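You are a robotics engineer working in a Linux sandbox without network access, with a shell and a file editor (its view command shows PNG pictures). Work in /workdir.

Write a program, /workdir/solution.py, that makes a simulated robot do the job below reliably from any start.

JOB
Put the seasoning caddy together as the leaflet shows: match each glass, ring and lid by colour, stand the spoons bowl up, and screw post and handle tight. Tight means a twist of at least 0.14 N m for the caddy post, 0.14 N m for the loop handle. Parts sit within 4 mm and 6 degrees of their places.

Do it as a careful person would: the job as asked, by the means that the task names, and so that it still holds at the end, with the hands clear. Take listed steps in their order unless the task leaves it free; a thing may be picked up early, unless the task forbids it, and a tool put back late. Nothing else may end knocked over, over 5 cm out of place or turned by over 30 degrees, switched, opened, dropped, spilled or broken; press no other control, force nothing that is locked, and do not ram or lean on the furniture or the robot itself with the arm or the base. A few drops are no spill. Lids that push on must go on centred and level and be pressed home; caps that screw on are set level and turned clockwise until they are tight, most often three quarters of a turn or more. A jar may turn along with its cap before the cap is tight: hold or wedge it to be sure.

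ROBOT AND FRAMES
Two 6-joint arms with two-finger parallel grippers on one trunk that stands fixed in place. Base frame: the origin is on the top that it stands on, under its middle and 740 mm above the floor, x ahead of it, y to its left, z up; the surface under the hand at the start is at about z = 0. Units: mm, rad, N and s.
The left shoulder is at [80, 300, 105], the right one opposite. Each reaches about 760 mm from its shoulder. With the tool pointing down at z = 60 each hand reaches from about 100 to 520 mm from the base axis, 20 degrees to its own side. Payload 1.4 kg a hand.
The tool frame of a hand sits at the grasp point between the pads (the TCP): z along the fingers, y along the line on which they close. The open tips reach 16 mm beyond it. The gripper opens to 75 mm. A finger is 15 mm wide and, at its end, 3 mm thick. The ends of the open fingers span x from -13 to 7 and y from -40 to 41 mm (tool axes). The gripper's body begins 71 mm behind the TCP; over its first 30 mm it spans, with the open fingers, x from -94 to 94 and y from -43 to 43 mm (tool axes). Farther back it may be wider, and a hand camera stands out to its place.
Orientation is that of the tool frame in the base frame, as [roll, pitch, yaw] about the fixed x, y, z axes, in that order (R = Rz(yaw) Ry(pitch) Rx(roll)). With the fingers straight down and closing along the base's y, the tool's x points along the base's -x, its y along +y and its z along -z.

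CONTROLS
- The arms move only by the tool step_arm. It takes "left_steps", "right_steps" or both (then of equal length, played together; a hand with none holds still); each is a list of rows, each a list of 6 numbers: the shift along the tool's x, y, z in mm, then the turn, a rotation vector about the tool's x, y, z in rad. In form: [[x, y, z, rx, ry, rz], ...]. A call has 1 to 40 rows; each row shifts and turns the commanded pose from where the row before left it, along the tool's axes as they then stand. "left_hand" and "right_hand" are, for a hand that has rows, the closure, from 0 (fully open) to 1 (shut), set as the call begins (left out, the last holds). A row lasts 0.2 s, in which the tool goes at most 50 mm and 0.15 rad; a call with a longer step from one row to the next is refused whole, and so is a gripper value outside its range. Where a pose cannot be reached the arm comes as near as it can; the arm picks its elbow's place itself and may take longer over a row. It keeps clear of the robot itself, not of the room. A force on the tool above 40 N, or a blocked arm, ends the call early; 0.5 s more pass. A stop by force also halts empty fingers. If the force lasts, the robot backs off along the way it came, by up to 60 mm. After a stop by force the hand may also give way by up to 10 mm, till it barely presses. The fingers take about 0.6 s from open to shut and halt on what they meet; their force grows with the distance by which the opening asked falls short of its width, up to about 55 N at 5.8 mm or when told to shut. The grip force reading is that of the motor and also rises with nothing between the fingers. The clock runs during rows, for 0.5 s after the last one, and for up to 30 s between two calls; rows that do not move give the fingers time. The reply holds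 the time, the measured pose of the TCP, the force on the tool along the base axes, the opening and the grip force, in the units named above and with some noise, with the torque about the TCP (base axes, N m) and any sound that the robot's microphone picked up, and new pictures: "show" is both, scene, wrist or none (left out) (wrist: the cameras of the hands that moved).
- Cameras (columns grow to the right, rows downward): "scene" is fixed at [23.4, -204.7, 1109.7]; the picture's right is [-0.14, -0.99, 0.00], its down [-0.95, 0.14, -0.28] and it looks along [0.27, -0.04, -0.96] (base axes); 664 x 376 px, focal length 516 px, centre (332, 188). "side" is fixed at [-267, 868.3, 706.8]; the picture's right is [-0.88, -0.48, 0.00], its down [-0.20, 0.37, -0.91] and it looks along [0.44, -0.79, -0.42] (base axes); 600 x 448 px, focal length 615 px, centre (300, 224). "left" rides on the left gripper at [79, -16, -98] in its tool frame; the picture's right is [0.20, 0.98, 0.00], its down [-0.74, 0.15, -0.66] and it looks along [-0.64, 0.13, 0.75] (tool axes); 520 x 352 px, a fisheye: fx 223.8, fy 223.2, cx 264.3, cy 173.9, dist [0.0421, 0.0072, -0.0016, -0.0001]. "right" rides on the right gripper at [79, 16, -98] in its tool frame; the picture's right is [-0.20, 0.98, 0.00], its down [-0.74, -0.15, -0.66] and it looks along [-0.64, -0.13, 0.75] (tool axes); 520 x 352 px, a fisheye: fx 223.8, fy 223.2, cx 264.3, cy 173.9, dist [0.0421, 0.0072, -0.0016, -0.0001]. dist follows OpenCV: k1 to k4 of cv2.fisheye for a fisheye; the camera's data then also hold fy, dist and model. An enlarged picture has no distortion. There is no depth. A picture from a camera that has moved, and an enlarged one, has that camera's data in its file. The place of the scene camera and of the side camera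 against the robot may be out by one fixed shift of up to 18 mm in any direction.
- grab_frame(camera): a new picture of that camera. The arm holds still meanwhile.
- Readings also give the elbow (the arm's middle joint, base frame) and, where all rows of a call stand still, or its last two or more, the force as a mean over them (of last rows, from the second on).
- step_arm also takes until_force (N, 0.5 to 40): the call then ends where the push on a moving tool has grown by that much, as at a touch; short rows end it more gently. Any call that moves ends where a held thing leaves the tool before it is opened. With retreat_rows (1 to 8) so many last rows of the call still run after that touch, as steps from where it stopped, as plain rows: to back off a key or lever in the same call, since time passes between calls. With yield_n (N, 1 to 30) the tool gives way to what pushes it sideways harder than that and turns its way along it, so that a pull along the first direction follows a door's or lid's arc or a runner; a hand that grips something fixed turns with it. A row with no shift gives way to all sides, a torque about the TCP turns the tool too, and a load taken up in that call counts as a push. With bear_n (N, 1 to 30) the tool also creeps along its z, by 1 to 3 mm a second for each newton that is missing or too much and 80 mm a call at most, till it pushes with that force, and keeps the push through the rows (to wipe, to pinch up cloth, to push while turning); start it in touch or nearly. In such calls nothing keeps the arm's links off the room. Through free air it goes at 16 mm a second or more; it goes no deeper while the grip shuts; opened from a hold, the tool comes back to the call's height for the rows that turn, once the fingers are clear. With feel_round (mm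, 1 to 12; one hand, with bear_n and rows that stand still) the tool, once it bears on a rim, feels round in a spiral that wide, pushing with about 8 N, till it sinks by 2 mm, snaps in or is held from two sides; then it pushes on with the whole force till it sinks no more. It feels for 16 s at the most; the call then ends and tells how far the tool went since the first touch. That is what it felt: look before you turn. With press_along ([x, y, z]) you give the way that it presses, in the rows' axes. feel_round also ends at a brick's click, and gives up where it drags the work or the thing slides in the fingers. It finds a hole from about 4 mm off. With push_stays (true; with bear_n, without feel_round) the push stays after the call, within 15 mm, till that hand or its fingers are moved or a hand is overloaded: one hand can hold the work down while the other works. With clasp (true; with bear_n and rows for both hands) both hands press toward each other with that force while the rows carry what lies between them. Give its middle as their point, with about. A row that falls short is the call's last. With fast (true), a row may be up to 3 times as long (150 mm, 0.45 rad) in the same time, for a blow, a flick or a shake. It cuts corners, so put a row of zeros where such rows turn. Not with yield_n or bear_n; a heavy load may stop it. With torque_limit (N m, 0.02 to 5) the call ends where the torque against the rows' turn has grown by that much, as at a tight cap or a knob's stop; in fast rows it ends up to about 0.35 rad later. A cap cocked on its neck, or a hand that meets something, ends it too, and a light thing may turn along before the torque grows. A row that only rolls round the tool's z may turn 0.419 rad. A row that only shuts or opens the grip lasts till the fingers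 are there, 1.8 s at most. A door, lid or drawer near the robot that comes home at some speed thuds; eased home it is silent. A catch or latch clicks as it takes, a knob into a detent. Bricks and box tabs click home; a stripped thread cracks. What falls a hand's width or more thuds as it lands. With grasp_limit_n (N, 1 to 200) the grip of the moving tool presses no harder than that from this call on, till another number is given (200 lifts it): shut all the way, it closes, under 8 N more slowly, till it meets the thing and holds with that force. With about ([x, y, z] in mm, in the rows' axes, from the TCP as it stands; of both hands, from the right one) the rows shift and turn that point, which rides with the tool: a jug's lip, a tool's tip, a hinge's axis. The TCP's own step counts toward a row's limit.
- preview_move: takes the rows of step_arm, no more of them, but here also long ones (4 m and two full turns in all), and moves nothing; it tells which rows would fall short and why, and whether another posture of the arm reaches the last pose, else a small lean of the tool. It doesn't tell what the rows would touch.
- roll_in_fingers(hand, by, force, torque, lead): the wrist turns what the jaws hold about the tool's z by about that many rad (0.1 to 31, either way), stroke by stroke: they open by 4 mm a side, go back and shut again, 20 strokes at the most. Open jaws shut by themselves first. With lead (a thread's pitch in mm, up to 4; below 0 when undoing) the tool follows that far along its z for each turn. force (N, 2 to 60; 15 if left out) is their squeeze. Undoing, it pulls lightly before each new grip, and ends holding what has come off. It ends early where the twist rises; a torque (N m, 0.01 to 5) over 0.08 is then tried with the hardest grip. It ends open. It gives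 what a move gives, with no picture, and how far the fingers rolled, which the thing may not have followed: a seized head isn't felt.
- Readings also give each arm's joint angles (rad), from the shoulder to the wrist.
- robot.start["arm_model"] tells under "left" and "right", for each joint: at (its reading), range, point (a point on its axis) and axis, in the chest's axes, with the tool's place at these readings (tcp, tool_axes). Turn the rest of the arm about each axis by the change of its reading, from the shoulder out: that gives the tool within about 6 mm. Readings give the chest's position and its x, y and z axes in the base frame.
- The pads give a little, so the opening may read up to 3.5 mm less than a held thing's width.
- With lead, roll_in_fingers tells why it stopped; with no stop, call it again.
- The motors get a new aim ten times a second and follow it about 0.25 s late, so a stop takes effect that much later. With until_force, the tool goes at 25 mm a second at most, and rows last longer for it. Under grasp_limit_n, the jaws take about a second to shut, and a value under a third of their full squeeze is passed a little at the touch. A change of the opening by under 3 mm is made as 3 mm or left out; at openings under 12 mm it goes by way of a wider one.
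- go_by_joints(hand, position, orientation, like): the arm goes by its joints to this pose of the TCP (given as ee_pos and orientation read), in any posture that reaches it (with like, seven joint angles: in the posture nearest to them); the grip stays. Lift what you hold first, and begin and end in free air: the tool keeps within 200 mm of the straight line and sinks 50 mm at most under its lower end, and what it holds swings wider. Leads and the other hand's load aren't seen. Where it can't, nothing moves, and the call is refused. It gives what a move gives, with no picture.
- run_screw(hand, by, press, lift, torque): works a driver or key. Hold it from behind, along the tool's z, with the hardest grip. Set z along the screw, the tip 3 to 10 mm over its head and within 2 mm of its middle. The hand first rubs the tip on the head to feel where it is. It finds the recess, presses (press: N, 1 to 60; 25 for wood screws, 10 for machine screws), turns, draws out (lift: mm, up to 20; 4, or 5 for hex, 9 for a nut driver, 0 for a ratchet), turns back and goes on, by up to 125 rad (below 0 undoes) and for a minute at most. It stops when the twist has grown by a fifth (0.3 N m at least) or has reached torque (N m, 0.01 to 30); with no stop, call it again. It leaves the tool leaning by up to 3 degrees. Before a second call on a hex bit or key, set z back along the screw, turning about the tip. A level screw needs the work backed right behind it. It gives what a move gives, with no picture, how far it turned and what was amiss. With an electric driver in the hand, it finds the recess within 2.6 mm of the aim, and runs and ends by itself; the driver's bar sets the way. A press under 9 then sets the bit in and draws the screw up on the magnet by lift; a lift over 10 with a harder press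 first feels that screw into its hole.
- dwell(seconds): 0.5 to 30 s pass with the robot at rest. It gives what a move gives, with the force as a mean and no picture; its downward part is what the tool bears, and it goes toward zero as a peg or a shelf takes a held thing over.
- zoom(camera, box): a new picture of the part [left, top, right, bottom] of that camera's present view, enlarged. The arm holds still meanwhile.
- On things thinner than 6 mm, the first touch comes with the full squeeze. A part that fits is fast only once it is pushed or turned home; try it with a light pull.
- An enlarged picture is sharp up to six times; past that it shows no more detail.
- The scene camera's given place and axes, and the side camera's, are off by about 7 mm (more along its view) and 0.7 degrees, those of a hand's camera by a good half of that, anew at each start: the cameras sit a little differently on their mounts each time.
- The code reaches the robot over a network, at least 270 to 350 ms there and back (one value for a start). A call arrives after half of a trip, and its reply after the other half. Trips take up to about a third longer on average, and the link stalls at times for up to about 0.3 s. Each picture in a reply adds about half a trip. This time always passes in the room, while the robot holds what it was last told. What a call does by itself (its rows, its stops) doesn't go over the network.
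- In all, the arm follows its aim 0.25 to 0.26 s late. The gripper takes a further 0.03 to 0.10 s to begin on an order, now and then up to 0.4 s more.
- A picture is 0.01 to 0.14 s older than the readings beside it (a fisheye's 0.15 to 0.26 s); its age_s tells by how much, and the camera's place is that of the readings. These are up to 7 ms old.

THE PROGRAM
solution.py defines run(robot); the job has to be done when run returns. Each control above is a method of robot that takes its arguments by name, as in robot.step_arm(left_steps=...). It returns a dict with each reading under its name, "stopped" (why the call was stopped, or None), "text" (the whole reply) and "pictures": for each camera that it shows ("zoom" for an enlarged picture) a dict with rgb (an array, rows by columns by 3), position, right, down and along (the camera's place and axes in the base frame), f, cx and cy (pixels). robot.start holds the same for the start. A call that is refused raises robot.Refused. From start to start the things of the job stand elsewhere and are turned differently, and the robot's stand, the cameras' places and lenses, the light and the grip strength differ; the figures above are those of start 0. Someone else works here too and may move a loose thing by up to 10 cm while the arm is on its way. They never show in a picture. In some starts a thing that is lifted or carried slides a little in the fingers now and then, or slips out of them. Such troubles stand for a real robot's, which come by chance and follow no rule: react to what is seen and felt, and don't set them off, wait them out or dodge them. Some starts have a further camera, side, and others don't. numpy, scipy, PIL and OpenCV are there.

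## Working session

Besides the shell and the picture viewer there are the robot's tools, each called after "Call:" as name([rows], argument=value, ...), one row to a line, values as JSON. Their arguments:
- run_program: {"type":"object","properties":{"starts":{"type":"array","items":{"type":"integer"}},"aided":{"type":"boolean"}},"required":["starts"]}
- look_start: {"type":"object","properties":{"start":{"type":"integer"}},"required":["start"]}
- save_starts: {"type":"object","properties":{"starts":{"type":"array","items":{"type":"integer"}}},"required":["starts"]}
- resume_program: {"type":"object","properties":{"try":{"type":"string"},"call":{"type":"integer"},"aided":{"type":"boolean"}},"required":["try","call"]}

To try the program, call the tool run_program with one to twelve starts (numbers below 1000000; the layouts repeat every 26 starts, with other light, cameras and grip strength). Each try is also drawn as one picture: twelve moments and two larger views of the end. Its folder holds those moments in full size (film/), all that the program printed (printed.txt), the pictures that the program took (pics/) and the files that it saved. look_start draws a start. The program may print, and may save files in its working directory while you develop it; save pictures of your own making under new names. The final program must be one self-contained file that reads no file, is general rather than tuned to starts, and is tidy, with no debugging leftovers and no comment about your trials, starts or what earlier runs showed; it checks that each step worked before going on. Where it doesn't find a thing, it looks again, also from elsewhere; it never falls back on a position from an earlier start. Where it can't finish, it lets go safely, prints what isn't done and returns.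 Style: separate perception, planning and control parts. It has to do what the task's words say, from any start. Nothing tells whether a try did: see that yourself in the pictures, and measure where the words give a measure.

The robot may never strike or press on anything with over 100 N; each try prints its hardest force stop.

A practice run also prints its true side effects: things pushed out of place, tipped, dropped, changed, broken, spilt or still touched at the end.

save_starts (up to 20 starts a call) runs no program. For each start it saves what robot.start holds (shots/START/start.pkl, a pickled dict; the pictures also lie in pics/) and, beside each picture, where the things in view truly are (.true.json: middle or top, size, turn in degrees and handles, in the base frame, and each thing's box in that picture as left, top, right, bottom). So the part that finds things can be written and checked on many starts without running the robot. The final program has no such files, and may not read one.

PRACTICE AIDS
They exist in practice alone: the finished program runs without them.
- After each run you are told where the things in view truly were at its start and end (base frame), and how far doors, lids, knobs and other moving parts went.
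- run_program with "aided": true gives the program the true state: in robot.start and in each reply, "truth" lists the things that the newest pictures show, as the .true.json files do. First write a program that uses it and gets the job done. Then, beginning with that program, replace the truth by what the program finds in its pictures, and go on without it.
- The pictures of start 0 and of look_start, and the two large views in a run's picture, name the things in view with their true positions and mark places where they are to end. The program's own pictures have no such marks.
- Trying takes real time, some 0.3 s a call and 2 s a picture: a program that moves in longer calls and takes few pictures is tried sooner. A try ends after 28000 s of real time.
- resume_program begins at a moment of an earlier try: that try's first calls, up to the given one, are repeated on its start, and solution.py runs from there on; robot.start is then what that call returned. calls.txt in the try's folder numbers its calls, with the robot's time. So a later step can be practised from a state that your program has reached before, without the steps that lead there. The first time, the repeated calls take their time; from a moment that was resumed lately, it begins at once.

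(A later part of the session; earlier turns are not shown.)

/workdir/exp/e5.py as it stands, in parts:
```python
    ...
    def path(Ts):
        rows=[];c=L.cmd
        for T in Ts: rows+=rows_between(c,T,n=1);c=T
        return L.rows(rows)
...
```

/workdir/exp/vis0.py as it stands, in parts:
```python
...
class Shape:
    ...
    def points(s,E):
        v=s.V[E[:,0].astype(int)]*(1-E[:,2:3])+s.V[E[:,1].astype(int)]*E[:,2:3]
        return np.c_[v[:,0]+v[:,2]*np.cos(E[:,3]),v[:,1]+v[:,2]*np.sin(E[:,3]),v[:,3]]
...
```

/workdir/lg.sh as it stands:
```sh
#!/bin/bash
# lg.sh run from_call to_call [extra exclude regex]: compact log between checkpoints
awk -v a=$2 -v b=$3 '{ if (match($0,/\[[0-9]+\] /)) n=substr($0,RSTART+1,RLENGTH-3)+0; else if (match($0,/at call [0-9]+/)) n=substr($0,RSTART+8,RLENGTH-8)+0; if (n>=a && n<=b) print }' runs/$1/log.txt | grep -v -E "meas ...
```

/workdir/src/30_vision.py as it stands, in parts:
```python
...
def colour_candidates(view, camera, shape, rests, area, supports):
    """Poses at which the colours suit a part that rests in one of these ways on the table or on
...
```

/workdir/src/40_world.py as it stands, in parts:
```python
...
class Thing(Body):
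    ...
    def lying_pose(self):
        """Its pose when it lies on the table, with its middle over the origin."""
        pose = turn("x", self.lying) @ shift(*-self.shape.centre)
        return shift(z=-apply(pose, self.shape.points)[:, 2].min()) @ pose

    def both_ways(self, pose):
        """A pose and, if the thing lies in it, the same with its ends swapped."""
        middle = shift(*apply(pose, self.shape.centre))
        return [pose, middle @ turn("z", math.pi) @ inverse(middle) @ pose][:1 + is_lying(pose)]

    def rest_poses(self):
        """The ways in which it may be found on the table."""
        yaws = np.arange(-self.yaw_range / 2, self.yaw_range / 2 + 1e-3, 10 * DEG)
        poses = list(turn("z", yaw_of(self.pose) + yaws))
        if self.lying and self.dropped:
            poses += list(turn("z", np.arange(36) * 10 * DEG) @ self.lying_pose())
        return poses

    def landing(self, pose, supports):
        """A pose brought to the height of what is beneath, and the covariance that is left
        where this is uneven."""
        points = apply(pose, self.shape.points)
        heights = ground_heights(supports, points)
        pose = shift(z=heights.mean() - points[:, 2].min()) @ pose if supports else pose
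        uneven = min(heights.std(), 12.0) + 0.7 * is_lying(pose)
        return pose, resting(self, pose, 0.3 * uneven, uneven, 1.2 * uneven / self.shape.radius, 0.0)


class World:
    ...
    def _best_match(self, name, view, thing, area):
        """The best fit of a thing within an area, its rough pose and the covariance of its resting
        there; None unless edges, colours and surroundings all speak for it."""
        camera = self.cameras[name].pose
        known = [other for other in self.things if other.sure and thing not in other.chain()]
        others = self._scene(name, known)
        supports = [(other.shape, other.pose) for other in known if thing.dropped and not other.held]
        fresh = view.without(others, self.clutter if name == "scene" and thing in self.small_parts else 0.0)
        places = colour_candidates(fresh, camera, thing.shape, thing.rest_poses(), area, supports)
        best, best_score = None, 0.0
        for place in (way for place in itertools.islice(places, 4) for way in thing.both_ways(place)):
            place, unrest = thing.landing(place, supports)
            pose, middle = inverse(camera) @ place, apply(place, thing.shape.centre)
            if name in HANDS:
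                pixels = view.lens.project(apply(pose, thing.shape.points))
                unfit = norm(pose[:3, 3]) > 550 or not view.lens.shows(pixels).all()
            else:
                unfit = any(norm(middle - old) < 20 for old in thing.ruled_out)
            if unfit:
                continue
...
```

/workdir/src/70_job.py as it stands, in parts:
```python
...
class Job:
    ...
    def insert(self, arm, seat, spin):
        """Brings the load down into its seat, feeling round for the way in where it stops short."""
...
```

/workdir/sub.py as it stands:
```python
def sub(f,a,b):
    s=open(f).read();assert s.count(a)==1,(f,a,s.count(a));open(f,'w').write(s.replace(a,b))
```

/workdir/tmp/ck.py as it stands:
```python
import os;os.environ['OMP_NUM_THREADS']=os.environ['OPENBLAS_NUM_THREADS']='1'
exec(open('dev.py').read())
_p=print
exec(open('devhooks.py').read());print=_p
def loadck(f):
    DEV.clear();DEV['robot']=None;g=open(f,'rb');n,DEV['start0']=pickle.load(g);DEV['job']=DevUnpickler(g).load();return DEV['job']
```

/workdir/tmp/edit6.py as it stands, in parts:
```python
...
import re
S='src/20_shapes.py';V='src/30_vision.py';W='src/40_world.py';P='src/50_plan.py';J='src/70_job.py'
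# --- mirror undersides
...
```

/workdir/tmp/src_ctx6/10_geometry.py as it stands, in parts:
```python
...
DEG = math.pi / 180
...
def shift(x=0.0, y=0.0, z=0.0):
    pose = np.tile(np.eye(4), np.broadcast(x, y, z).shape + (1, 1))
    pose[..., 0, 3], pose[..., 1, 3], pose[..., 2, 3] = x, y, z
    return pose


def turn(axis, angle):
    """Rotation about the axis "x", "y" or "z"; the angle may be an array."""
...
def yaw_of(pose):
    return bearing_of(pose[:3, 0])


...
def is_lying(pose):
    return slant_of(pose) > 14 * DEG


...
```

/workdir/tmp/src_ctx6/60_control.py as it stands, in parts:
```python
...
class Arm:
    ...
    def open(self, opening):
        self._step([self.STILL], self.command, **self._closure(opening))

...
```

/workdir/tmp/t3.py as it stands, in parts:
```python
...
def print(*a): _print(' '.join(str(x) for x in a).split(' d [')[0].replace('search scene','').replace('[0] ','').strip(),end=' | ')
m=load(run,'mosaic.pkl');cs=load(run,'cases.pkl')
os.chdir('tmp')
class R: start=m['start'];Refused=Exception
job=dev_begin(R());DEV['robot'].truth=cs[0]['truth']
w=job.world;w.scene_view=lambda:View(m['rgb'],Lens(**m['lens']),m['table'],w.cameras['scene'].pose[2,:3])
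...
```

```bash
cd /workdir && cat sub.py && cat tmp/t6.py && cat tmp/mock.py && cat exp/drop.py && cat devhooks.py 2>/dev/null | head -120; cat build.py
```

```text
def sub(f,a,b):
    s=open(f).read();assert s.count(a)==1,(f,a,s.count(a));open(f,'w').write(s.replace(a,b))
"""replay saved searches: t6.py run:n,n ... ; draws tmp/v*.jpg"""
exec(open('tmp/ck.py').read())
import re
def print(*a): _p('   ',re.sub(r' d \[.*m\d+','',re.sub(' +',' ',' '.join(str(x) for x in a))))
for spec in sys.argv[1:]:
    run,ns=spec.split(':')
    for n in ns.split(','):
      for f in glob.glob(f'/workdir/runs/{run}/search_{int(n):04d}_*.pkl'):
        DEV.clear();DEV['robot']=None;g=open(f,'rb');n,DEV['start0']=pickle.load(g);job=DEV['job']=DevUnpickler(g).load();m=pickle.load(g);w=job.world
        DEV['robot']=type('R',(),dict(n=n,truth=m['truth']))();th=[t for t in w.things if t.name==m['thing']][0]
        for t in w.things: t.__dict__.setdefault('dropped',t is th)
        w.small_parts=[w.post,w.handle,*w.spoons]
        for t in w.glasses.values(): t.lying=88*DEG
        v=View(cv2.imdecode(m['png'],1),Lens(**m['lens']),m['table'],w.cameras[m['name']].pose[2,:3])
        os.chdir('/workdir/tmp');w.search(m['name'],v,th);os.chdir('/workdir')
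"""Kinematic mock: python3 tmp/mock.py first last [seed]; tests planning feasibility."""
import os;os.environ['OMP_NUM_THREADS']=os.environ['OPENBLAS_NUM_THREADS']='1'
exec(open('dev.py').read())
import traceback
LAY=pickle.load(open('tmp/layouts.pkl','rb'));_print=print;LOG=[]
def print(*a): LOG.append(' '.join(str(x) for x in a))
def checkpoint(l): pass
class Mock:
    class Refused(Exception): pass
    def __init__(s,start):
        s.start=start;s.pose={h:read_pose(start,h) for h in HANDS};s.open={h:75. for h in HANDS};s.clock=0;s.job=None;s.worst=99;s.note=''
    def step_arm(s,**kw):
        h='left' if 'left_steps' in kw else 'right';stopped=None;text='';job=s.job;arm=job.arms[h];poses=[]
        if h+'_hand' in kw: s.open[h]=75*(1-kw[h+'_hand'])
        for r in kw[h+'_steps']:
            s.pose[h]=s.pose[h]@twist(r);s.clock+=max(.2,norm(np.array(r[:3]))/25*('until_force' in kw));poses.append(s.pose[h])
            k=KINEMATICS[h];q=k.joints(s.pose[h])
            if np.minimum(q-k.LOW,k.HIGH-q).min()<-.003 or pose_distance(k.tool(q),s.pose[h])>1: text='out of reach'
        if kw.get(h+"_hand")==1 and arm.load is not None: s.open[h]=arm.grip.width-1
        if 'torque_limit' in kw and s.step.part.pose[2,3]-s.step.seat.position[2]<.3:
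            s.pose[h]=poses[0];poses=poses[:1];stopped='twist asked';text='now the measured'
        if s.open[h]>0 or arm.load is not None:
            k=KINEMATICS[h];true=k.tool(k.joints(np.array(poses))+arm.tool.errors[:6])
            g=job.planner.clearance(h,true,s.open[h],job.planner.obstacles(s.step.part if s.step else None)).min()
            if g<s.worst and s.step:
                s.worst=g;obs=[t for t in job.world.things if t.found and t is not (s.step.part if s.step else None) and t.chain()[-1].parent is None]
                p=true[job.planner.clearance(h,true,s.open[h],[(t.shape,t.pose) for t in obs]).argmin()];cen,rad=hand_spheres(s.open[h])
                d=[(t.shape.distance(apply(inverse(t.pose)@p,cen))-rad,t.name) for t in obs];d,name=min(d,key=lambda x:x[0].min())
                fn=[f.name for f in traceback.extract_stack() if '70_job' in f.filename][-1]
                s.note=f'({fn} {name} {cen[d.argmin()].round().astype(int)} h{heading_of(p)/DEG:.0f})' if d.min()<g+.5 else f'({fn} own)'
        s.clock+=.9
        out={'stopped':stopped,'text':text}
        for x in HANDS: out.update({x+'_ee_pos':s.pose[x][:3,3],x+'_orientation':Rotation.from_matrix(s.pose[x][:3,:3]).as_euler('xyz'),x+'_opening':s.open[x],x+'_contact_force':[0,0,0],x+'_wrist_torque':[0,0,0],x+'_finger_force':0})
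        return out
def fill(w,lay,rng,jit):
    T=lay['things'];get=lambda n:[t for t in T if n in t['name']]
    P=lambda t,yaw=0:shift(*t['centre'][:2])@turn('z',yaw)
    put=lambda th,p,par=None:w.put(th,par,p,spread(.1),ON_TABLE)
    put(w.foot,shift(*rng.normal(size=2)*jit*.3)@P(get('foot')[0]));f=get('ring frame')[0];put(w.frame,P(f,(f['yaw']+rng.normal()*jit*.3)*DEG));put(w.leaflet,lay['leaflet'])
    for c,n in dict(red='chilli',white='sugar',yellow='fish',green='vinegar').items():
        put(w.glasses[c],P(get(n)[0]));put(w.lids[c],P(get(c+' lid')[0]))
    a,b=(np.array(get(n)[0]['centre'][:2]) for n in ('post','handle'));put(w.stand,shift(*(a+b)/2)@turn('z',math.atan2(*(b-a)[::-1])))
    S=sorted(get('spoon'),key=lambda t:t['centre'][0]);a,b=(np.array(S[k]['centre'][:2]) for k in (0,3));put(w.rack,shift(*(a+b)/2)@turn('z',math.atan2(*(b-a)[::-1])))
    w.seek('scene',None)
def nudge(job,thing,rng,far=100):
    w=job.world
    for _ in range(50):
        d=rng.uniform(30,far);a=rng.uniform(0,6.3);p=shift(d*math.cos(a),d*math.sin(a))@thing.pose
        if p[0,3]>60 and gaps(apply(p,thing.shape.points)[None],0.,job.planner.obstacles(*[t for t in w.things if thing in t.chain()])+ROBOT_PARTS)[0]>12:
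            thing.local=p;return
def trial(s,seed,mode=''):
    rng=np.random.default_rng(seed*100+s);r=Mock(pickle.load(open(f'shots/{s}/start.pkl','rb')));job=r.job=Job(r);w=job.world;r.step=None
    def look(h,*t):
        r.clock+=.6
        for x in t: x.sure=True
        return [True]*len(t)
    w.look=look;w.calibrate_camera=lambda h:True
    for t in w.tools.values(): t.errors[:6]=rng.normal(size=6)*Tool.OFFSET_SPREAD*.8*(seed>0)
    done=[]
    def survey(name="scene"):
        if not done: fill(w,LAY[s],rng,20*(seed>0));done.append(1)
    w.survey=survey
    def shut(arm,part,grip,sq): arm.close(sq);r.open[arm.hand]=grip.width-1;arm._step([arm.STILL],arm.command)
    job.shut=shut
    for a in job.arms.values():
        a.press=lambda pose,f,a=a:a.follow([pose],25.,until_force=f)
        a.STIFFNESS=1e9;a.FRICTION_BAND=a.FRICTION_BAND*0
    w.identify=lambda h,t:look(h,t)[0]
    job.begin();line=[];ok=True
    for step in job.steps:
        r.step=step;r.worst=99;n=len(LOG);t0=time.time();p=step.part
        if 'n' in mode and p.parent is None and rng.random()<.5: nudge(job,p,rng)
        if 'f' in mode and p.lying:
            old=p.pose
            for _ in range(200):
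                c=old[:2,3]+rng.uniform(0,.8)*(w.foot.pose[:2,3]-old[:2,3])+rng.normal(size=2)*30
                q=shift(*c)@turn('z',rng.uniform(0,6.3))@p.lying_pose()
                if gaps(apply(q,p.shape.points)[None],0.,job.planner.obstacles(p)+ROBOT_PARTS)[0]>10: w.put(p,None,q,spread(.1),ON_TABLE);p.sure=False;break
        try: job.perform(step)
        except Exception as e: LOG.append(traceback.format_exc() if not isinstance(e,Trouble) else 'FAIL '+str(e));ok=False
        pk=' '.join(f'{t.hand[0]}{t.tilt/DEG:.0f}'+(f'/{t.grip.point[2]:.0f}w{t.grip.width:.0f}c{t.cost:.0f}' if p.lying and 'f' in mode else '') for t in step.tried);sw=[l[6:] for l in LOG[n:] if l.startswith('swing')]
        tr=sorted(set(l for l in LOG[n:] if l.startswith(('Trouble','Traceback'))))
        if 'f' not in mode or p.lying: line.append(f"{''.join(x[0] for x in p.name.split())}:{pk} g{r.worst:.0f}"+(r.note if r.worst<3.5 else '')+(' '+sw[0].replace('  ',' ') if sw and 'v' in mode else '')+(f' {tr} at {p.pose[:3,3]}' if tr else ''))
        if not ok:
            for a in job.arms.values():
                if a.load: a.load=None;a.tool.payload=0
            w.put(p,step.seat.base,shift(*step.seat.place),spread(.1),IN_HOLE)
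            for h in HANDS: r.pose[h]=job.arms[h].command=w.tools[h].reading=w.tools[h].reading_for(job.planner.parking(h));job.parked.add(h)
    r.step=step;r.worst=99;job.review();[job.stand_down(a) for a in job.arms.values()];line.append('rev g%.0f'%r.worst)
    _print(s,seed,'OK' if ok else 'FAIL','t%.0f'%r.clock,' | '.join(line),flush=True)
    return job
if __name__=='__main__':
    for seed in eval(sys.argv[2]):
        for s in eval(sys.argv[1]): trial(s,seed,sys.argv[3] if len(sys.argv)>3 else '')
DROP={'post':1,'loop handle':1};UPTO=99
def install_drops(job):
    rng=np.random.default_rng(int(abs(job.world.foot.pose[0,3])*100)%9973);left=dict(DROP)
    follow=Arm.follow
    def hooked(arm,poses,speed=150.,**kw):
        p=arm.load
        if p is not None and speed==100 and not kw and left.get(p.name,0)>0 and not RESUME and len(poses)>8:
            left[p.name]-=1;k=int(1+(len(poses)-7)*rng.random()**1.6)
            follow(arm,poses[:k+1],speed);arm.load=None
            arm._drive(arm._timed(poses[k:k+4],speed,True),**arm._closure(min(75,arm.opening+14)));arm.open(0.);arm.load=p
            print('DROPPED',p.name,'at',apply(p.pose,p.shape.centre),k,len(poses));checkpoint('dropped '+p.name)
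            raise Trouble('dropped on purpose')
        return follow(arm,poses,speed,**kw)
    Arm.follow=hooked
def run(robot):
    job=dev_begin(robot)
    try:
        try:
            if not RESUME: job.begin()
            install_drops(job)
            for k,step in enumerate(job.steps):
                if k<=UPTO and not step.done:
                    checkpoint(f'{k} {step.part.name}')
                    if RESUME and any(a.load is not None for a in job.arms.values()): job.recover(step)
                    job.perform(step)
            if UPTO>=15:
                checkpoint('review');job.review()
                for step in job.steps:
                    if not step.done: print('REVIEW FAILED',step.part.name);job.perform(step)
        except Trouble: print(traceback.format_exc())
        for arm in job.arms.values(): job.stand_down(arm)
        checkpoint('end')
    except Exception: print(traceback.format_exc())
    finally: dev_end()


# ---------------- dev hooks (not part of the final program) ----------------
import pickle, time, os, sys, traceback
np.set_printoptions(precision=2, suppress=True, linewidth=200)
class DevRobot:
    def __init__(s, robot): s.r=robot; s.start=robot.start; s.Refused=robot.Refused; s.n=0; s.truth={}; s.last=robot.start; s.clock=0
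    def __getattr__(s, name):
        f=getattr(s.r,name)
        def call(**kw):
            t0=time.time();cpu=t0-DEV.get('t1',t0);s.n+=1; r=f(**kw); s.last=r; c0=s.clock; s.clock=r.get('clock',s.clock);DEV['t1']=time.time()
            for h in HANDS:
                if h+'_steps' in kw or kw.get('hand')==h:
                    a=DEV['job'].arms[h];rd=read_pose(r,h)
                    info=f"{h} rows {len(kw.get(h+'_steps',[]))} { {k:v for k,v in kw.items() if 'steps' not in k} } pos {rd[:3,3]} lag {rd[:3,3]-a.command[:3,3]} F {r[h+'_contact_force']} M {r[h+'_wrist_torque']} open {r[h+'_opening']}";break
            else: info=kw.get('camera','')
            if name=='step_arm':
                with open('steps.pkl','ab') as g: pickle.dump(dict(n=s.n,hand=h,kw=kw,before=a.command,payload=a.tool.payload,bearing=a.bearing,reply={k:v for k,v in r.items() if k not in('pictures','truth')}),g)
            with open('trace.txt','a') as g: g.write(f"{s.n} {name} clock {s.clock} dt {s.clock-c0:.1f} real {DEV['t1']-t0:.1f} cpu {cpu:.1f} {info}\n")
            for line in r.get('text','').split('\n'):
                if not line.startswith(('left_','right_','clock','chest','truth')) and 'joints allow' not in line and name not in ('zoom','grab_frame'): print(f'   [{s.n}] TEXT',line[:300])
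            for k in r:
                if 'sound' in k or 'heard' in k or 'micro' in k: print(f'   [{s.n}] SOUND',k,r[k])
            s.note(r)
            return r
        return call
    def note(s,r):
        if 'truth' in r and r.get('pictures'): s.truth=r['truth']
DEV={}
def dev_overlay(view,items,others):
    im=view.rgb.copy()
    for shape,pose in items:
        e=visible_edges(view,shape,pose,[o for o in others if o[0] is not shape],5)
        if not len(e.points): continue
        o,w=match_edges(view,e,1.3)
        for p,ww,oo in zip(e.pixels,w,o): cv2.circle(im,tuple(int(v) for v in p*16-8),11,(255,0,255) if ww>.06 and abs(oo)<1.3 else (0,0,0),-1,cv2.LINE_AA,4)
    return im
def dev_truth(thing):
    alias={'red glass':'chilli','white glass':'sugar','yellow glass':'fish','green glass':'vinegar'}
    n=alias.get(thing.name,thing.name.split()[0] if 'spoon ' in thing.name and 'rack' not in thing.name else thing.name)
    ts=[t for t in DEV['robot'].truth if n in t['name']]
    if not ts: return ''
    half={'foot':40,'ring frame':26,'post':32,'loop handle':39}.get(thing.name,38 if 'glass' in thing.name else 14.5 if 'lid' in thing.name else 57.5)
    c=apply(thing.pose,[0,0,half]);t=min(ts,key=lambda t:norm(c-t['centre']))
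    return f"T{np.array(t['centre']).astype(int)} y{t['yaw']:.0f} t{t['tilt']:.0f} err{(c-t['centre']).round(1)}"
_fit_shape=fit_shape
def fit_shape(view,shape,expected,cov,scene):
    f=_fit_shape(view,shape,expected,cov,scene);DEV.setdefault('fits',[]).append((f,expected,cov,scene,shape));return f
_ca=colour_agreement
def colour_agreement(*a):
    v=_ca(*a);DEV.setdefault('cas',[]).append(v);return v
_ta=background_agreement
def background_agreement(*a):
    v=_ta(*a);DEV.setdefault('tas',[]).append(v);return v
_print=print
def print(*a):
    with open('log.txt','a') as f: _print(*a,file=f)
def dev_wrap(name):
    orig=getattr(World,name)
    def wrapped(self,cam,view,thing,*a):
        DEV['fits']=[];DEV['cas']=[];DEV['tas']=[];before=thing.pose;t0=time.time();ok=orig(self,cam,view,thing,*a);n=DEV['robot'].n
        if DEV['fits']:
            f,exp,cov,scene,shape=max(DEV['fits'],key=lambda x:x[0].quality);d=step_between(exp,f.pose)
            print(f"   [{n}] {name} {cam} {thing.name}: {'ok' if ok else 'NO' if ok is False else 'hid'} q",' '.join('%.2f'%x[0].quality for x in DEV['fits']),*(['c',np.array(DEV['cas']),'a',np.array(DEV['tas'])] if DEV['cas'] else []),'d',(thing.pose[:3,:3]@d[:3]).round(1),(d[3:]/DEG).round(1),'m%.0f'%(d@np.linalg.solve(cov,d)),'slant %.1f'%(slant_of(thing.pose)/DEG),dev_truth(thing))
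            if DEV.get('view') is not view: DEV['view']=view;DEV['im']=view.rgb.copy()
            v=View.__new__(View);v.__dict__=dict(view.__dict__,rgb=DEV['im']);DEV['im']=dev_overlay(v,[(shape,f.pose)],scene)
            cv2.imwrite(f'v{n:04d}.jpg',DEV['im'][::-1,::-1,::-1] if cam in HANDS else DEV['im'][...,::-1],[1,88])
            DEV.setdefault('cases',[]).append(dict(n=n,name=thing.name,cam=cam,ok=ok,lens=vars(view.lens),table=view.table,exp=exp,cov=cov,pose=f.pose,q=f.quality,opening=self.openings.get(cam),mount=self.cameras[cam].local,
                camera=self.cameras[cam].pose,reading=self.tools[cam].reading if cam in HANDS else None,poses={t.name:t.pose for t in self.things if t.found},truth=DEV['robot'].truth))
        else: print(f"   [{n}] {name} {cam} {thing.name}: no candidates")
        return ok
    setattr(World,name,wrapped)
dev_wrap('measure');dev_wrap('search')
class DevPickler(pickle.Pickler):
    def persistent_id(s,o):
        if isinstance(o,DevRobot): return ('robot',)
        if isinstance(o,type) and o.__name__ in globals() and globals()[o.__name__] is o: return ('class',o.__name__)
        if isinstance(o,Shape): return ('shape',[t.name for t in DEV['job'].world.things if t.shape is o][0])
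        if isinstance(o,dict) and 'pictures' in o: return ('reply',{k:v for k,v in o.items() if k!='pictures'})
class DevUnpickler(pickle.Unpickler):
    def persistent_load(s,p):
        if p[0]=='robot': return DEV['robot']
        if p[0]=='class': return globals()[p[1]]
        if p[0]=='reply': return p[1]
        if 'fresh' not in DEV: DEV['fresh']=World(type('R',(),{'start':DEV['start0']})())
        return [t.shape for t in DEV['fresh'].things if t.name==p[1]][0]
def checkpoint(label):
    r=DEV['robot'];print(f'== checkpoint {label} at call {r.n}, clock {r.clock}, real {time.time()-DEV["t0"]:.0f}')
    with open(f'ck_{r.n:04d}.pkl','wb') as f:
        pickle.dump((r.n,DEV['start0']),f);DevPickler(f).dump(DEV['job'])
def dev_begin(robot):
    DEV.clear();DEV['robot']=r=DevRobot(robot);DEV['t0']=time.time();DEV['start0']=robot.start
    if RESUME:
        import io,base64,zlib
        f=io.BytesIO(zlib.decompress(base64.b64decode(RESUME)));r.n,DEV['start0']=pickle.load(f);DEV['job']=DevUnpickler(f).load()
    else: DEV['job']=Job(r)
    return DEV['job']
_search=World.search
def saving_search(w,name,view,thing):
    n=DEV['robot'].n
    if thing.found and DEV.get('save',True) and hasattr(DEV['robot'],'clock'):
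        with open(f'search_{n:04d}_{thing.name.replace(" ","")}.pkl','wb') as f:
            pickle.dump((n,DEV['start0']),f);DevPickler(f).dump(DEV['job'])
            pickle.dump(dict(name=name,thing=thing.name,png=cv2.imencode('.png',view.rgb)[1],lens=vars(view.lens),table=view.table,truth=DEV['robot'].truth),f)
    return _search(w,name,view,thing)
World.search=saving_search
def dev_end():
    pickle.dump(DEV.get('cases',[]),open('cases.pkl','wb'));print('real time %.0f'%(time.time()-DEV['t0']))
"""python3 build.py final | dev [exp file] [checkpoint file]"""
import sys,glob,base64,zlib
s=''.join(open(f).read() for f in sorted(glob.glob('/workdir/src/*.py')))
if sys.argv[1]=='dev':
    s+=open('/workdir/devhooks.py').read()
    ck=[a for a in sys.argv[2:] if a.endswith('.pkl')]
    s+='RESUME=%r\n'%(base64.b64encode(zlib.compress(open(ck[0],'rb').read())).decode() if ck else None)
    s+=open(([a for a in sys.argv[2:] if a.endswith('.py')]+['/workdir/exp/full.py'])[0]).read()
open('/workdir/solution.py','w').write(s);compile(s,'solution.py','exec');print(len(s.splitlines()),'lines')
```

```bash
cd /workdir && cat > tmp/edit7.py <<'EOF'
from sub import sub
sub('src/40_world.py','''        pose = shift(z=heights.mean() - points[:, 2].min()) @ pose if supports else pose
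''','''        lowest = points[:, 2].min() if is_lying(pose) else pose[2, 3]
        pose = shift(z=heights.mean() - lowest) @ pose if supports else pose
''')
EOF
python3 -c "import sys;sys.path.insert(0,'/workdir');exec(open('tmp/edit7.py').read())"; ls runs/023_start3/search_* | xargs -n1 basename | tr '\n' ' '; python3 tmp/t6.py 023_start3:260,278,299,306,309 2>&1 | cut -c1-260
```

```text
search_0051_post.pkl search_0054_post.pkl search_0260_greenglass.pkl search_0278_greenglass.pkl search_0299_greenglass.pkl search_0302_greenglass.pkl search_0303_greenglass.pkl search_0305_greenglass.pkl search_0306_greenglass.pkl search_0308_greenglass.pkl search_0309_greenglass.pkl search_0315_greenglass.pkl search_0321_greenglass.pkl search_0322_greenglass.pkl search_0330_greenglass.pkl search_0331_greenglass.pkl search_0338_greenglass.pkl search_0339_greenglass.pkl search_0347_greenglass.pkl search_0348_greenglass.pkl search_0356_greenglass.pkl search_0357_greenglass.pkl search_0364_greenglass.pkl search_0365_greenglass.pkl search_0373_greenglass.pkl search_0375_greenglass.pkl search_0376_greenglass.pkl search_0378_greenglass.pkl search_0379_greenglass.pkl search_0381_greenglass.pkl search_0382_greenglass.pkl search_0388_greenglass.pkl search_0394_greenglass.pkl search_0395_greenglass.pkl search_0402_greenglass.pkl search_0403_greenglass.pkl search_0410_greenglass.pkl search_0411_greenglass.pkl search_0419_greenglass.pkl search_0420_greenglass.pkl search_0428_greenglass.pkl search_0429_greenglass.pkl search_0436_greenglass.pkl search_0437_greenglass.pkl search_0445_greenglass.pkl search_0447_greenglass.pkl search_0448_greenglass.pkl search_0450_greenglass.pkl search_0451_greenglass.pkl search_0453_greenglass.pkl search_0454_greenglass.pkl search_0460_greenglass.pkl search_0466_greenglass.pkl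 search_0467_greenglass.pkl search_0474_greenglass.pkl search_0475_greenglass.pkl search_0482_greenglass.pkl search_0483_greenglass.pkl search_0491_greenglass.pkl search_0492_greenglass.pkl search_0500_greenglass.pkl search_0501_greenglass.pkl search_0508_greenglass.pkl search_0509_greenglass.pkl search_0517_greenglass.pkl search_0519_greenglass.pkl search_0520_greenglass.pkl search_0522_greenglass.pkl search_0523_greenglass.pkl search_0525_greenglass.pkl search_0526_greenglass.pkl search_0532_greenglass.pkl search_0538_greenglass.pkl search_0539_greenglass.pkl search_0541_greenglass.pkl search_0542_greenglass.pkl search_0544_greenglass.pkl search_0545_greenglass.pkl search_0548_greenglass.pkl search_0549_greenglass.pkl search_0559_greenglass.pkl search_0561_greenglass.pkl search_0562_greenglass.pkl search_0564_greenglass.pkl search_0565_greenglass.pkl search_0567_greenglass.pkl search_0568_greenglass.pkl search_0575_greenglass.pkl search_0581_greenglass.pkl search_0582_greenglass.pkl search_0589_greenglass.pkl search_0590_greenglass.pkl search_0597_greenglass.pkl search_0598_greenglass.pkl search_0606_greenglass.pkl search_0607_greenglass.pkl search_0615_greenglass.pkl search_0616_greenglass.pkl search_0623_greenglass.pkl search_0624_greenglass.pkl search_0632_greenglass.pkl search_0634_greenglass.pkl search_0635_greenglass.pkl search_0637_greenglass.pkl search_0638_greenglass.pkl search_0640_greenglass.pkl search_0641_greenglass.pkl search_0648_greenglass.pkl search_0654_greenglass.pkl search_0655_greenglass.pkl search_0662_greenglass.pkl search_0663_greenglass.pkl search_0671_greenglass.pkl search_0672_greenglass.pkl search_0680_greenglass.pkl search_0681_greenglass.pkl search_0689_greenglass.pkl search_0690_greenglass.pkl search_0697_greenglass.pkl search_0698_greenglass.pkl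 search_0706_greenglass.pkl search_0708_greenglass.pkl search_0709_greenglass.pkl search_0711_greenglass.pkl search_0712_greenglass.pkl search_0714_greenglass.pkl search_0715_greenglass.pkl search_0723_greenglass.pkl search_0729_greenglass.pkl search_0730_greenglass.pkl search_0732_greenglass.pkl search_0733_greenglass.pkl search_0735_greenglass.pkl search_0736_greenglass.pkl search_0739_greenglass.pkl search_0740_greenglass.pkl search_0750_greenglass.pkl search_0752_greenglass.pkl search_0753_greenglass.pkl search_0755_greenglass.pkl search_0756_greenglass.pkl search_0758_greenglass.pkl search_0759_greenglass.pkl search_0766_greenglass.pkl search_0772_greenglass.pkl search_0773_greenglass.pkl search_0780_greenglass.pkl search_0781_greenglass.pkl search_0788_greenglass.pkl search_0789_greenglass.pkl search_0797_greenglass.pkl search_0798_greenglass.pkl search_0806_greenglass.pkl search_0807_greenglass.pkl search_0814_greenglass.pkl search_0816_greenglass.pkl search_0817_greenglass.pkl search_0819_greenglass.pkl search_0820_greenglass.pkl search_0822_greenglass.pkl search_0823_greenglass.pkl search_0832_greenglass.pkl search_0834_greenglass.pkl search_0835_greenglass.pkl search_0837_greenglass.pkl search_0838_greenglass.pkl search_0840_greenglass.pkl search_0841_greenglass.pkl search_0847_greenglass.pkl search_0853_greenglass.pkl search_0853_greenlid.pkl search_0854_greenglass.pkl search_0854_greenlid.pkl search_0861_greenglass.pkl search_0862_greenglass.pkl search_0869_greenglass.pkl search_0870_greenglass.pkl search_0878_greenglass.pkl search_0879_greenglass.pkl search_0887_greenglass.pkl search_0888_greenglass.pkl search_0895_greenglass.pkl search_0896_greenglass.pkl      [260] search scene green glass: ok q 0.76 0.39 0.29 0.30 0.27 0.31 0.26 c [0.54 0.33 0.28 0.28 0.32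 0.21 0.34] a [0.71 0.57 0.85 0.83 0.88 0.79 0.88] slant 0.0 T[ 336 -180 38] y-107 t0 err[-1.2 -0.3 0. ]
     [278] search scene green glass: ok q 0.35 0.43 0.26 0.29 0.27 0.27 0.42 0.39 c [0.42 0.47 0.37 0.34 0.34 0.37 0.28 0.37] a [0.79 0.84 0.64 0.8 0.64 0.61 0.65 0.74] slant 88.7 T[ 321 -124 38] y-112 t0 err[ 12.7 6.6 -11.7]
     [299] search scene green glass: ok q 0.86 0.54 0.62 0.25 0.32 0.33 0.85 0.52 c [0.71 0.34 0.43 0.24 0.31 0.27 0.71 0.34] a [0.81 0.88 0.81 0.79 0.48 0.69 0.81 0.87] slant 87.6 T[ 249 -142 27] y-78 t88 err[-0.6 -1. -0.8]
     [306] search right green glass: ok q 0.84 0.47 0.82 0.45 0.86 0.47 0.41 0.28 c [0.73 0.36 0.73 0.36 0.73 0.35 0.45 0.26] a [0.93 0.74 0.93 0.74 0.93 0.75 0.75 0.71] slant 87.4 T[ 249 -142 27] y-78 t88 err[ 2.2 0. -0.6]
     [309] search right green glass: ok q 0.75 0.30 0.78 0.31 c [0.59 0.24 0.59 0.24] a [0.92 0.6 0.92 0.6 ] slant 88.0 T[ 249 -142 27] y-78 t88 err[-0.2 -1.4 -0.6]
```

```bash
cd /workdir && python3 - <<'EOF'
import cv2
a=cv2.imread('tmp/v0278.jpg');print(a.shape)
import numpy as np
cv2.imwrite('tmp/o.jpg',a)
EOF
W=200 ./lg.sh 023_start3 255 282 | cut -c1-200 | head -50
```

```text
(752, 1328, 3)
 [260] search scene green glass: q 0.77 c [0.54] a [0.71] d [-1.2 -0.6 1.3] [0.1 -0.3 0.] m0 s0.0 T[336 -180 38] y-107 t0 err[-1.2 -0.3 0.]
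pick green glass left G(0, 0, 58),54 -20 40 5.8
 [262] left green glass: q 0.77 d [0.3 1.4 0.5] [0. 0.3 0.] m2 s0.0 T[336 -180 38] y-107 t0 err[-0.8 0.4 0.]
 [264] left green glass: q 0.76 d [0.6 1. -1.1] [0.1 0. 0.] m2 s0.0 T[336 -180 38] y-107 t0 err[-0.6 0.6 0.]
grip error [1.69 -0.54 2.94 -0. 0. 0.]
width 55.1 34.1
 [268] left green glass: q 0.78 d [-0.1 -0.8 -1.2] [-0.4 0.5 -0.4] m3 s0.9 T[334 -177 83] y-107 t1 err[1.1 0.4 -1.9]
 [269] TEXT stopped in row 7 (left hand): the held thing left the tool; the commanded pose is now the measured one
Trouble: the left arm was stopped: stopped in row 7 (left hand): the held thing left the tool; the commanded pose is now the measured one.
 [278] search scene green glass: q 0.72 0.69 0.71 0.35 c [0.58 0.58 0.58 0.38] a [0.6 0.61 0.6 0.65] d [-1.3 -1.6 4.1] [0.3 -0.5 0.] m2 s0.0 T[321 -124 38] y-112 t0 err[-0.9 0.1 0.]
pick green glass left G(0, 0, 58),54 -88 25 8.0
 [281] left green glass: q 0.81 d [-0.2 0.2 0.9] [-0.2 0.4 0.1] m2 s0.0 T[321 -124 38] y-112 t0 err[-0.6 0.3 0.]
```

View /workdir/tmp/o.jpg

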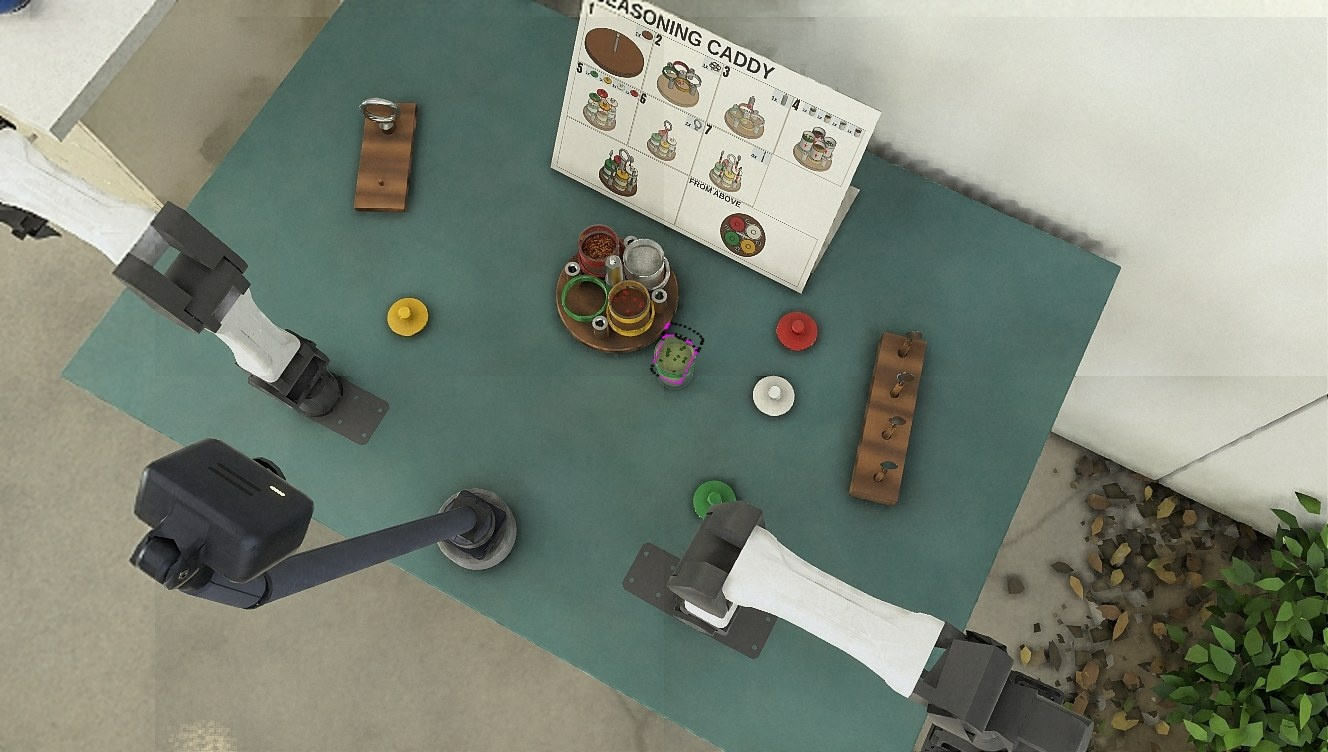

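```bash
cd /workdir && cat > tmp/edit8.py <<'EOF'
from sub import sub
sub('src/40_world.py','''        """The ways in which it may be found on the table."""
        yaws = np.arange(-self.yaw_range / 2, self.yaw_range / 2 + 1e-3, 10 * DEG)
        poses = list(turn("z", yaw_of(self.pose) + yaws))
        if self.lying and self.dropped:
            poses += list(turn("z", np.arange(36) * 10 * DEG) @ self.lying_pose())
        return poses
''','''        """The ways in which it may be found on the table, each in all its turns."""
        yaws = np.arange(-self.yaw_range / 2, self.yaw_range / 2 + 1e-3, 10 * DEG)
        yield turn("z", yaw_of(self.pose) + yaws)
        if self.lying and self.dropped:
            yield turn("z", np.arange(36) * 10 * DEG) @ self.lying_pose()
''')
sub('src/40_world.py','''        places = colour_candidates(fresh, camera, thing.shape, thing.rest_poses(), area, supports)
        best, best_score = None, 0.0
        for place in (way for place in itertools.islice(places, 4) for way in thing.both_ways(place)):
''','''        places = (place for rests in thing.rest_poses() for place in itertools.islice(
            colour_candidates(fresh, camera, thing.shape, rests, area, supports), 4))
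        best, best_score = None, 0.0
        for place in (way for place in places for way in thing.both_ways(place)):
''')
EOF
python3 -c "import sys;sys.path.insert(0,'/workdir');exec(open('tmp/edit8.py').read())"; ls runs/023_start{5,9,12}/search_* | xargs -n1 | sed 's/runs.023_//; s/search_//; s/.pkl//' | head -40 | tr '\n' ' '; time python3 tmp/t6.py 023_start3:260,278,299,306,309,51,54 2>&1 | sed 's/ c \[.*slant/ slant/' | cut -c1-260
```

```text
start12/0060_post start12/0063_post start5/0064_post start5/0067_post start5/0399_loophandle start5/0402_loophandle start5/0419_loophandle start5/0422_loophandle start5/0462_loophandle start5/0465_loophandle start9/0024_ringframe start9/0070_post start9/0073_post start9/0074_post start9/0077_post start9/0417_loophandle start9/0420_loophandle      [260] search scene green glass: ok q 0.77 0.75 0.74 0.76 0.34 0.39 0.28 0.40 0.39 0.29 0.31 0.26 slant 0.0 T[ 336 -180 38] y-107 t0 err[-1.2 -0.3 0. ]
     [278] search scene green glass: ok q 0.72 0.69 0.71 0.35 0.35 0.43 0.26 0.29 0.27 0.27 0.42 0.39 slant 0.0 T[ 321 -124 38] y-112 t0 err[-0.9 0.1 0. ]
     [299] search scene green glass: ok q 0.29 0.23 0.14 0.20 0.86 0.54 0.62 0.25 0.84 0.42 0.85 0.28 slant 87.6 T[ 249 -142 27] y-78 t88 err[-0.6 -1. -0.8]
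     [306] search right green glass: ok q 0.18 0.20 0.11 0.08 0.84 0.47 0.82 0.45 0.86 0.47 0.41 0.28 slant 87.4 T[ 249 -142 27] y-78 t88 err[ 2.2 0. -0.6]
     [309] search right green glass: ok q 0.19 0.19 0.25 0.22 0.75 0.30 0.78 0.31 slant 88.0 T[ 249 -142 27] y-78 t88 err[-0.2 -1.4 -0.6]
     [51] search scene post: ok q 0.87 0.56 0.57 0.53 0.56 0.48 0.48 0.50 0.58 0.40 0.50 0.24 slant 0.0 T[421 274 32] y-77 t0 err[-1.4 -1. -0. ]
     [54] search left post: ok q 0.72 0.70 0.12 0.11 0.47 0.17 0.24 0.19 0.24 0.23 0.23 0.20 slant 0.0 T[421 274 32] y-77 t0 err[-2.4 -0.9 -0. ]
real	0m29.755s
user	0m30.603s
sys	0m1.315s
```

```bash
cd /workdir && (nohup python3 tmp/mock.py "[12,3,0,7]" "[0]" > tmp/mock_a.txt 2>&1 &); cat tmp/t3.py | head -30; for s in 0 1 2 3 5 8; do python3 tmp/t3.py 010_start$s 2>&1 | sed 's/ c \[.*slant/ slant/' | cut -c1-130 | grep -v "ok q 0.[6-9]" ; done
```

```text
import os;os.environ['OMP_NUM_THREADS']=os.environ['OPENBLAS_NUM_THREADS']='1'
exec(open('dev.py').read())
exec(open('devhooks.py').read());RESUME=None
run=sys.argv[1]
def print(*a): _print(' '.join(str(x) for x in a).split(' d [')[0].replace('search scene','').replace('[0] ','').strip(),end=' | ')
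m=load(run,'mosaic.pkl');cs=load(run,'cases.pkl')
os.chdir('tmp')
class R: start=m['start'];Refused=Exception
job=dev_begin(R());DEV['robot'].truth=cs[0]['truth']
w=job.world;w.scene_view=lambda:View(m['rgb'],Lens(**m['lens']),m['table'],w.cameras['scene'].pose[2,:3])
for h in HANDS: w.tools[h].reading=job.planner.parking(h)
w.survey();dev_end();_print()
```

```bash
cd /workdir && for s in 0 1 2 3 5 8; do python3 tmp/t3.py 010_start$s 2>&1 | tr '|' '\n' | sed 's/ c \[.*//' | tr '\n' '|' | cut -c1-700; echo; done; python3 tmp/t6.py 023_start5:64,67,399,402,419,422,462,465 023_start9:24,70,73,417,420 2>&1 | sed 's/ c \[.*slant/ slant/' | cut -c1-200; cat tmp/mock_a.txt
```

```text
foot: ok q 0.83| ring frame: ok q 0.87| spoon rack: ok q 0.94| stand: ok q 0.82| leaflet: ok q 0.85| red lid: ok q 1.00| white lid: ok q 1.00| green lid: ok q 1.00| yellow lid: ok q 1.00| red glass: ok q 0.82| white glass: ok q 0.86| green glass: ok q 0.75 0.76| yellow glass: ok q 0.66 0.67 0.66 0.62| real time 10 | |

foot: ok q 0.86| ring frame: ok q 0.86| spoon rack: ok q 0.84| stand: ok q 0.90| leaflet: ok q 0.87| red lid: ok q 1.00| white lid: ok q 1.00| green lid: ok q 1.00| yellow lid: ok q 1.00| red glass: ok q 0.67 0.71 0.70 0.29| white glass: ok q 0.72 0.05 0.13 0.31| green glass: ok q 0.80| yellow glass: ok q 0.44 0.45 0.41 0.45| real time 11 | |

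foot: ok q 0.87| ring frame: ok q 0.87| spoon rack: ok q 0.96| stand: ok q 0.96| leaflet: ok q 0.79| red lid: ok q 1.00| white lid: ok q 1.00| green lid: ok q 1.00| yellow lid: ok q 0.93| red glass: ok q 0.83| white glass: ok q 0.80| green glass: ok q 0.75 0.18 0.24 0.26| yellow glass: ok q 0.56 0.55 0.57 0.13| real time 9 | |

foot: ok q 0.86| ring frame: ok q 0.91| spoon rack: ok q 0.88| stand: ok q 0.70| leaflet: ok q 0.80 0.30 0.80 0.47| red lid: ok q 1.00| white lid: ok q 1.00| green lid: ok q 0.75 0.75 0.50 0.15| yellow lid: ok q 1.00| red glass: ok q 0.80 0.79 0.33 0.78| white glass: ok q 0.83| green glass: ok q 0.65 0.60 0.64 0.21| yellow glass: ok q 0.79 0.21 0.21 0.22| real time 11 | |

foot: ok q 0.79| ring frame: ok q 0.89| spoon rack: ok q 0.92| stand: ok q 0.95| leaflet: ok q 0.99| red lid: ok q 1.00| white lid: ok q 1.00| green lid: ok q 1.00| yellow lid: ok q 1.00| red glass: ok q 0.51 0.57 0.51 0.59| white glass: ok q 0.68 0.25 0.20 0.29| green glass: ok q 0.59 0.62 0.66 0.66| yellow glass: ok q 0.73 0.72 0.72 0.73| real time 11 | |

foot: ok q 0.83| ring frame: ok q 0.90| spoon rack: ok q 0.94| stand: ok q 0.93| leaflet: ok q 0.75 0.11 0.31 0.14| red lid: ok q 1.00| white lid: ok q 1.00| green lid: ok q 1.00| yellow lid: ok q 1.00| red glass: ok q 0.82 0.82 0.80 0.28| white glass: ok q 0.87| green glass: ok q 0.69 0.70 0.69 0.15| yellow glass: ok q 0.52 0.13 0.53 0.53| real time 10 | |

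     [64] search scene post: ok q 0.65 0.60 0.66 0.61 0.75 0.80 0.69 0.51 0.00 0.00 0.65 0.67 slant 90.8 T[332 188 11] y-163 t90 err[-2.5 1.1 -1.4]
     [67] search left post: ok q 0.27 0.31 0.35 0.31 0.79 0.60 0.85 0.64 0.90 0.65 0.38 0.42 slant 91.2 T[332 188 11] y-163 t90 err[-4.8 -5.3 -1.2]
     [399] search scene loop handle: ok q 0.56 0.54 0.53 0.57 0.87 0.68 0.67 0.83 0.35 0.68 0.31 0.33 slant 97.0 T[268 63 8] y-171 t96 err[-6.9 8.7 0.4]
     [402] search left loop handle: ok q 0.29 0.31 0.22 0.22 0.57 0.35 0.34 0.65 0.26 0.17 0.19 0.52 slant 97.5 T[268 63 8] y-171 t96 err[-9.9 3.6 0.5]
     [419] search scene loop handle: ok q 0.56 0.46 0.54 0.34 0.90 0.69 0.68 0.82 0.24 0.22 0.51 0.65 slant 96.9 T[268 63 8] y-171 t96 err[-6.6 8.7 0.4]
     [422] search left loop handle: ok q 0.27 0.22 0.31 0.23 0.67 0.33 0.42 0.54 0.18 0.58 0.23 0.26 slant 97.6 T[268 63 8] y-171 t96 err[-10.4 3.6 0.5]
     [462] search scene loop handle: ok q 0.52 0.66 0.52 0.00 0.92 0.75 0.74 0.79 0.31 0.92 0.25 0.29 slant 96.8 T[ 309 -326 8] y162 t96 err[7.9 8.2 0.3]
     [465] search right loop handle: ok q 0.30 0.08 0.19 0.13 0.79 0.34 0.50 0.30 0.18 0.50 0.16 0.29 slant 95.9 T[ 309 -326 8] y162 t96 err[7.3 8.6 0. ]
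     [24] search scene ring frame: ok q 0.91 0.20 0.20 0.12 slant 0.0 T[439 121 26] y-90 t0 err[-7.9 -1.5 -0. ]
     [70] search scene post: ok q 0.90 0.00 0.67 0.56 0.45 0.27 0.35 0.21 0.38 0.10 0.29 0.33 slant 0.0 T[414 153 32] y-83 t0 err[-10.2 -3.4 -0. ]
     [73] search left post: ok q 0.78 0.77 0.18 0.36 0.21 0.26 0.17 0.24 0.17 0.14 0.25 slant 0.0 T[414 153 32] y-83 t0 err[-11.9 -4.7 -0. ]
     [417] search scene loop handle: ok q 0.73 0.37 0.55 0.47 0.38 0.27 0.13 0.31 0.39 0.37 0.47 0.53 slant 0.0 T[447 207 39] y-89 t0 err[-10.3 -1.3 0. ]
     [420] search left loop handle: ok q 0.73 0.38 0.39 0.12 0.27 0.34 0.22 0.24 0.29 0.33 0.16 0.28 slant 0.0 T[447 207 39] y-89 t0 err[-13.8 -1.9 -0. ]
12 0 OK t1054 rf:r15 g9 | p:r40 g17 | yg:l25 g15 | gg:r-25 r15 g14 | rg:r15 g15 | wg:r25 g10 | yl:r15 g12 | gl:r15 g12 | rl:r15 g12 | wl:r15 g12 | lh:l40 g24 | s4:r30 g4 | s3:r30 g4 | s2:r30 g5 | s1:r30 g5 | rev g31
3 0 OK t1023 rf:l20 g9 | p:l20 g18 | gg:l30 g14 | rg:r35 g14 | wg:r20 g13 | yg:l25 g10 | gl:l35 g11 | rl:r25 g11 | wl:r20 g11 | yl:l15 g12 | lh:l30 g25 | s4:r35 g4 | s3:r35 g4 | s2:r30 g5 | s1:r25 g5 | rev g40
0 0 OK t1019 rf:r25 g9 | p:l40 g17 | gg:r15 g16 | rg:r10 g15 | yg:r20 g14 | wg:r30 g12 | yl:r15 g12 | gl:r15 g12 | rl:r20 g11 | wl:r15 g12 | lh:l50 g24 | s4:r45 g5 | s3:r35 g4 | s2:r25 g4 | s1:r30 g4 | rev g36
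7 0 OK t1020 rf:l20 g9 | p:l20 g18 | gg:l30 g16 | rg:r35 g15 | wg:r20 g15 | yg:l30 g12 | gl:l40 g10 | rl:r25 g11 | wl:r20 g11 | yl:l15 g12 | lh:l30 g25 | s4:r35 g4 | s3:r40 g4 | s2:r30 g5 | s1:r30 g5 | rev g40
```

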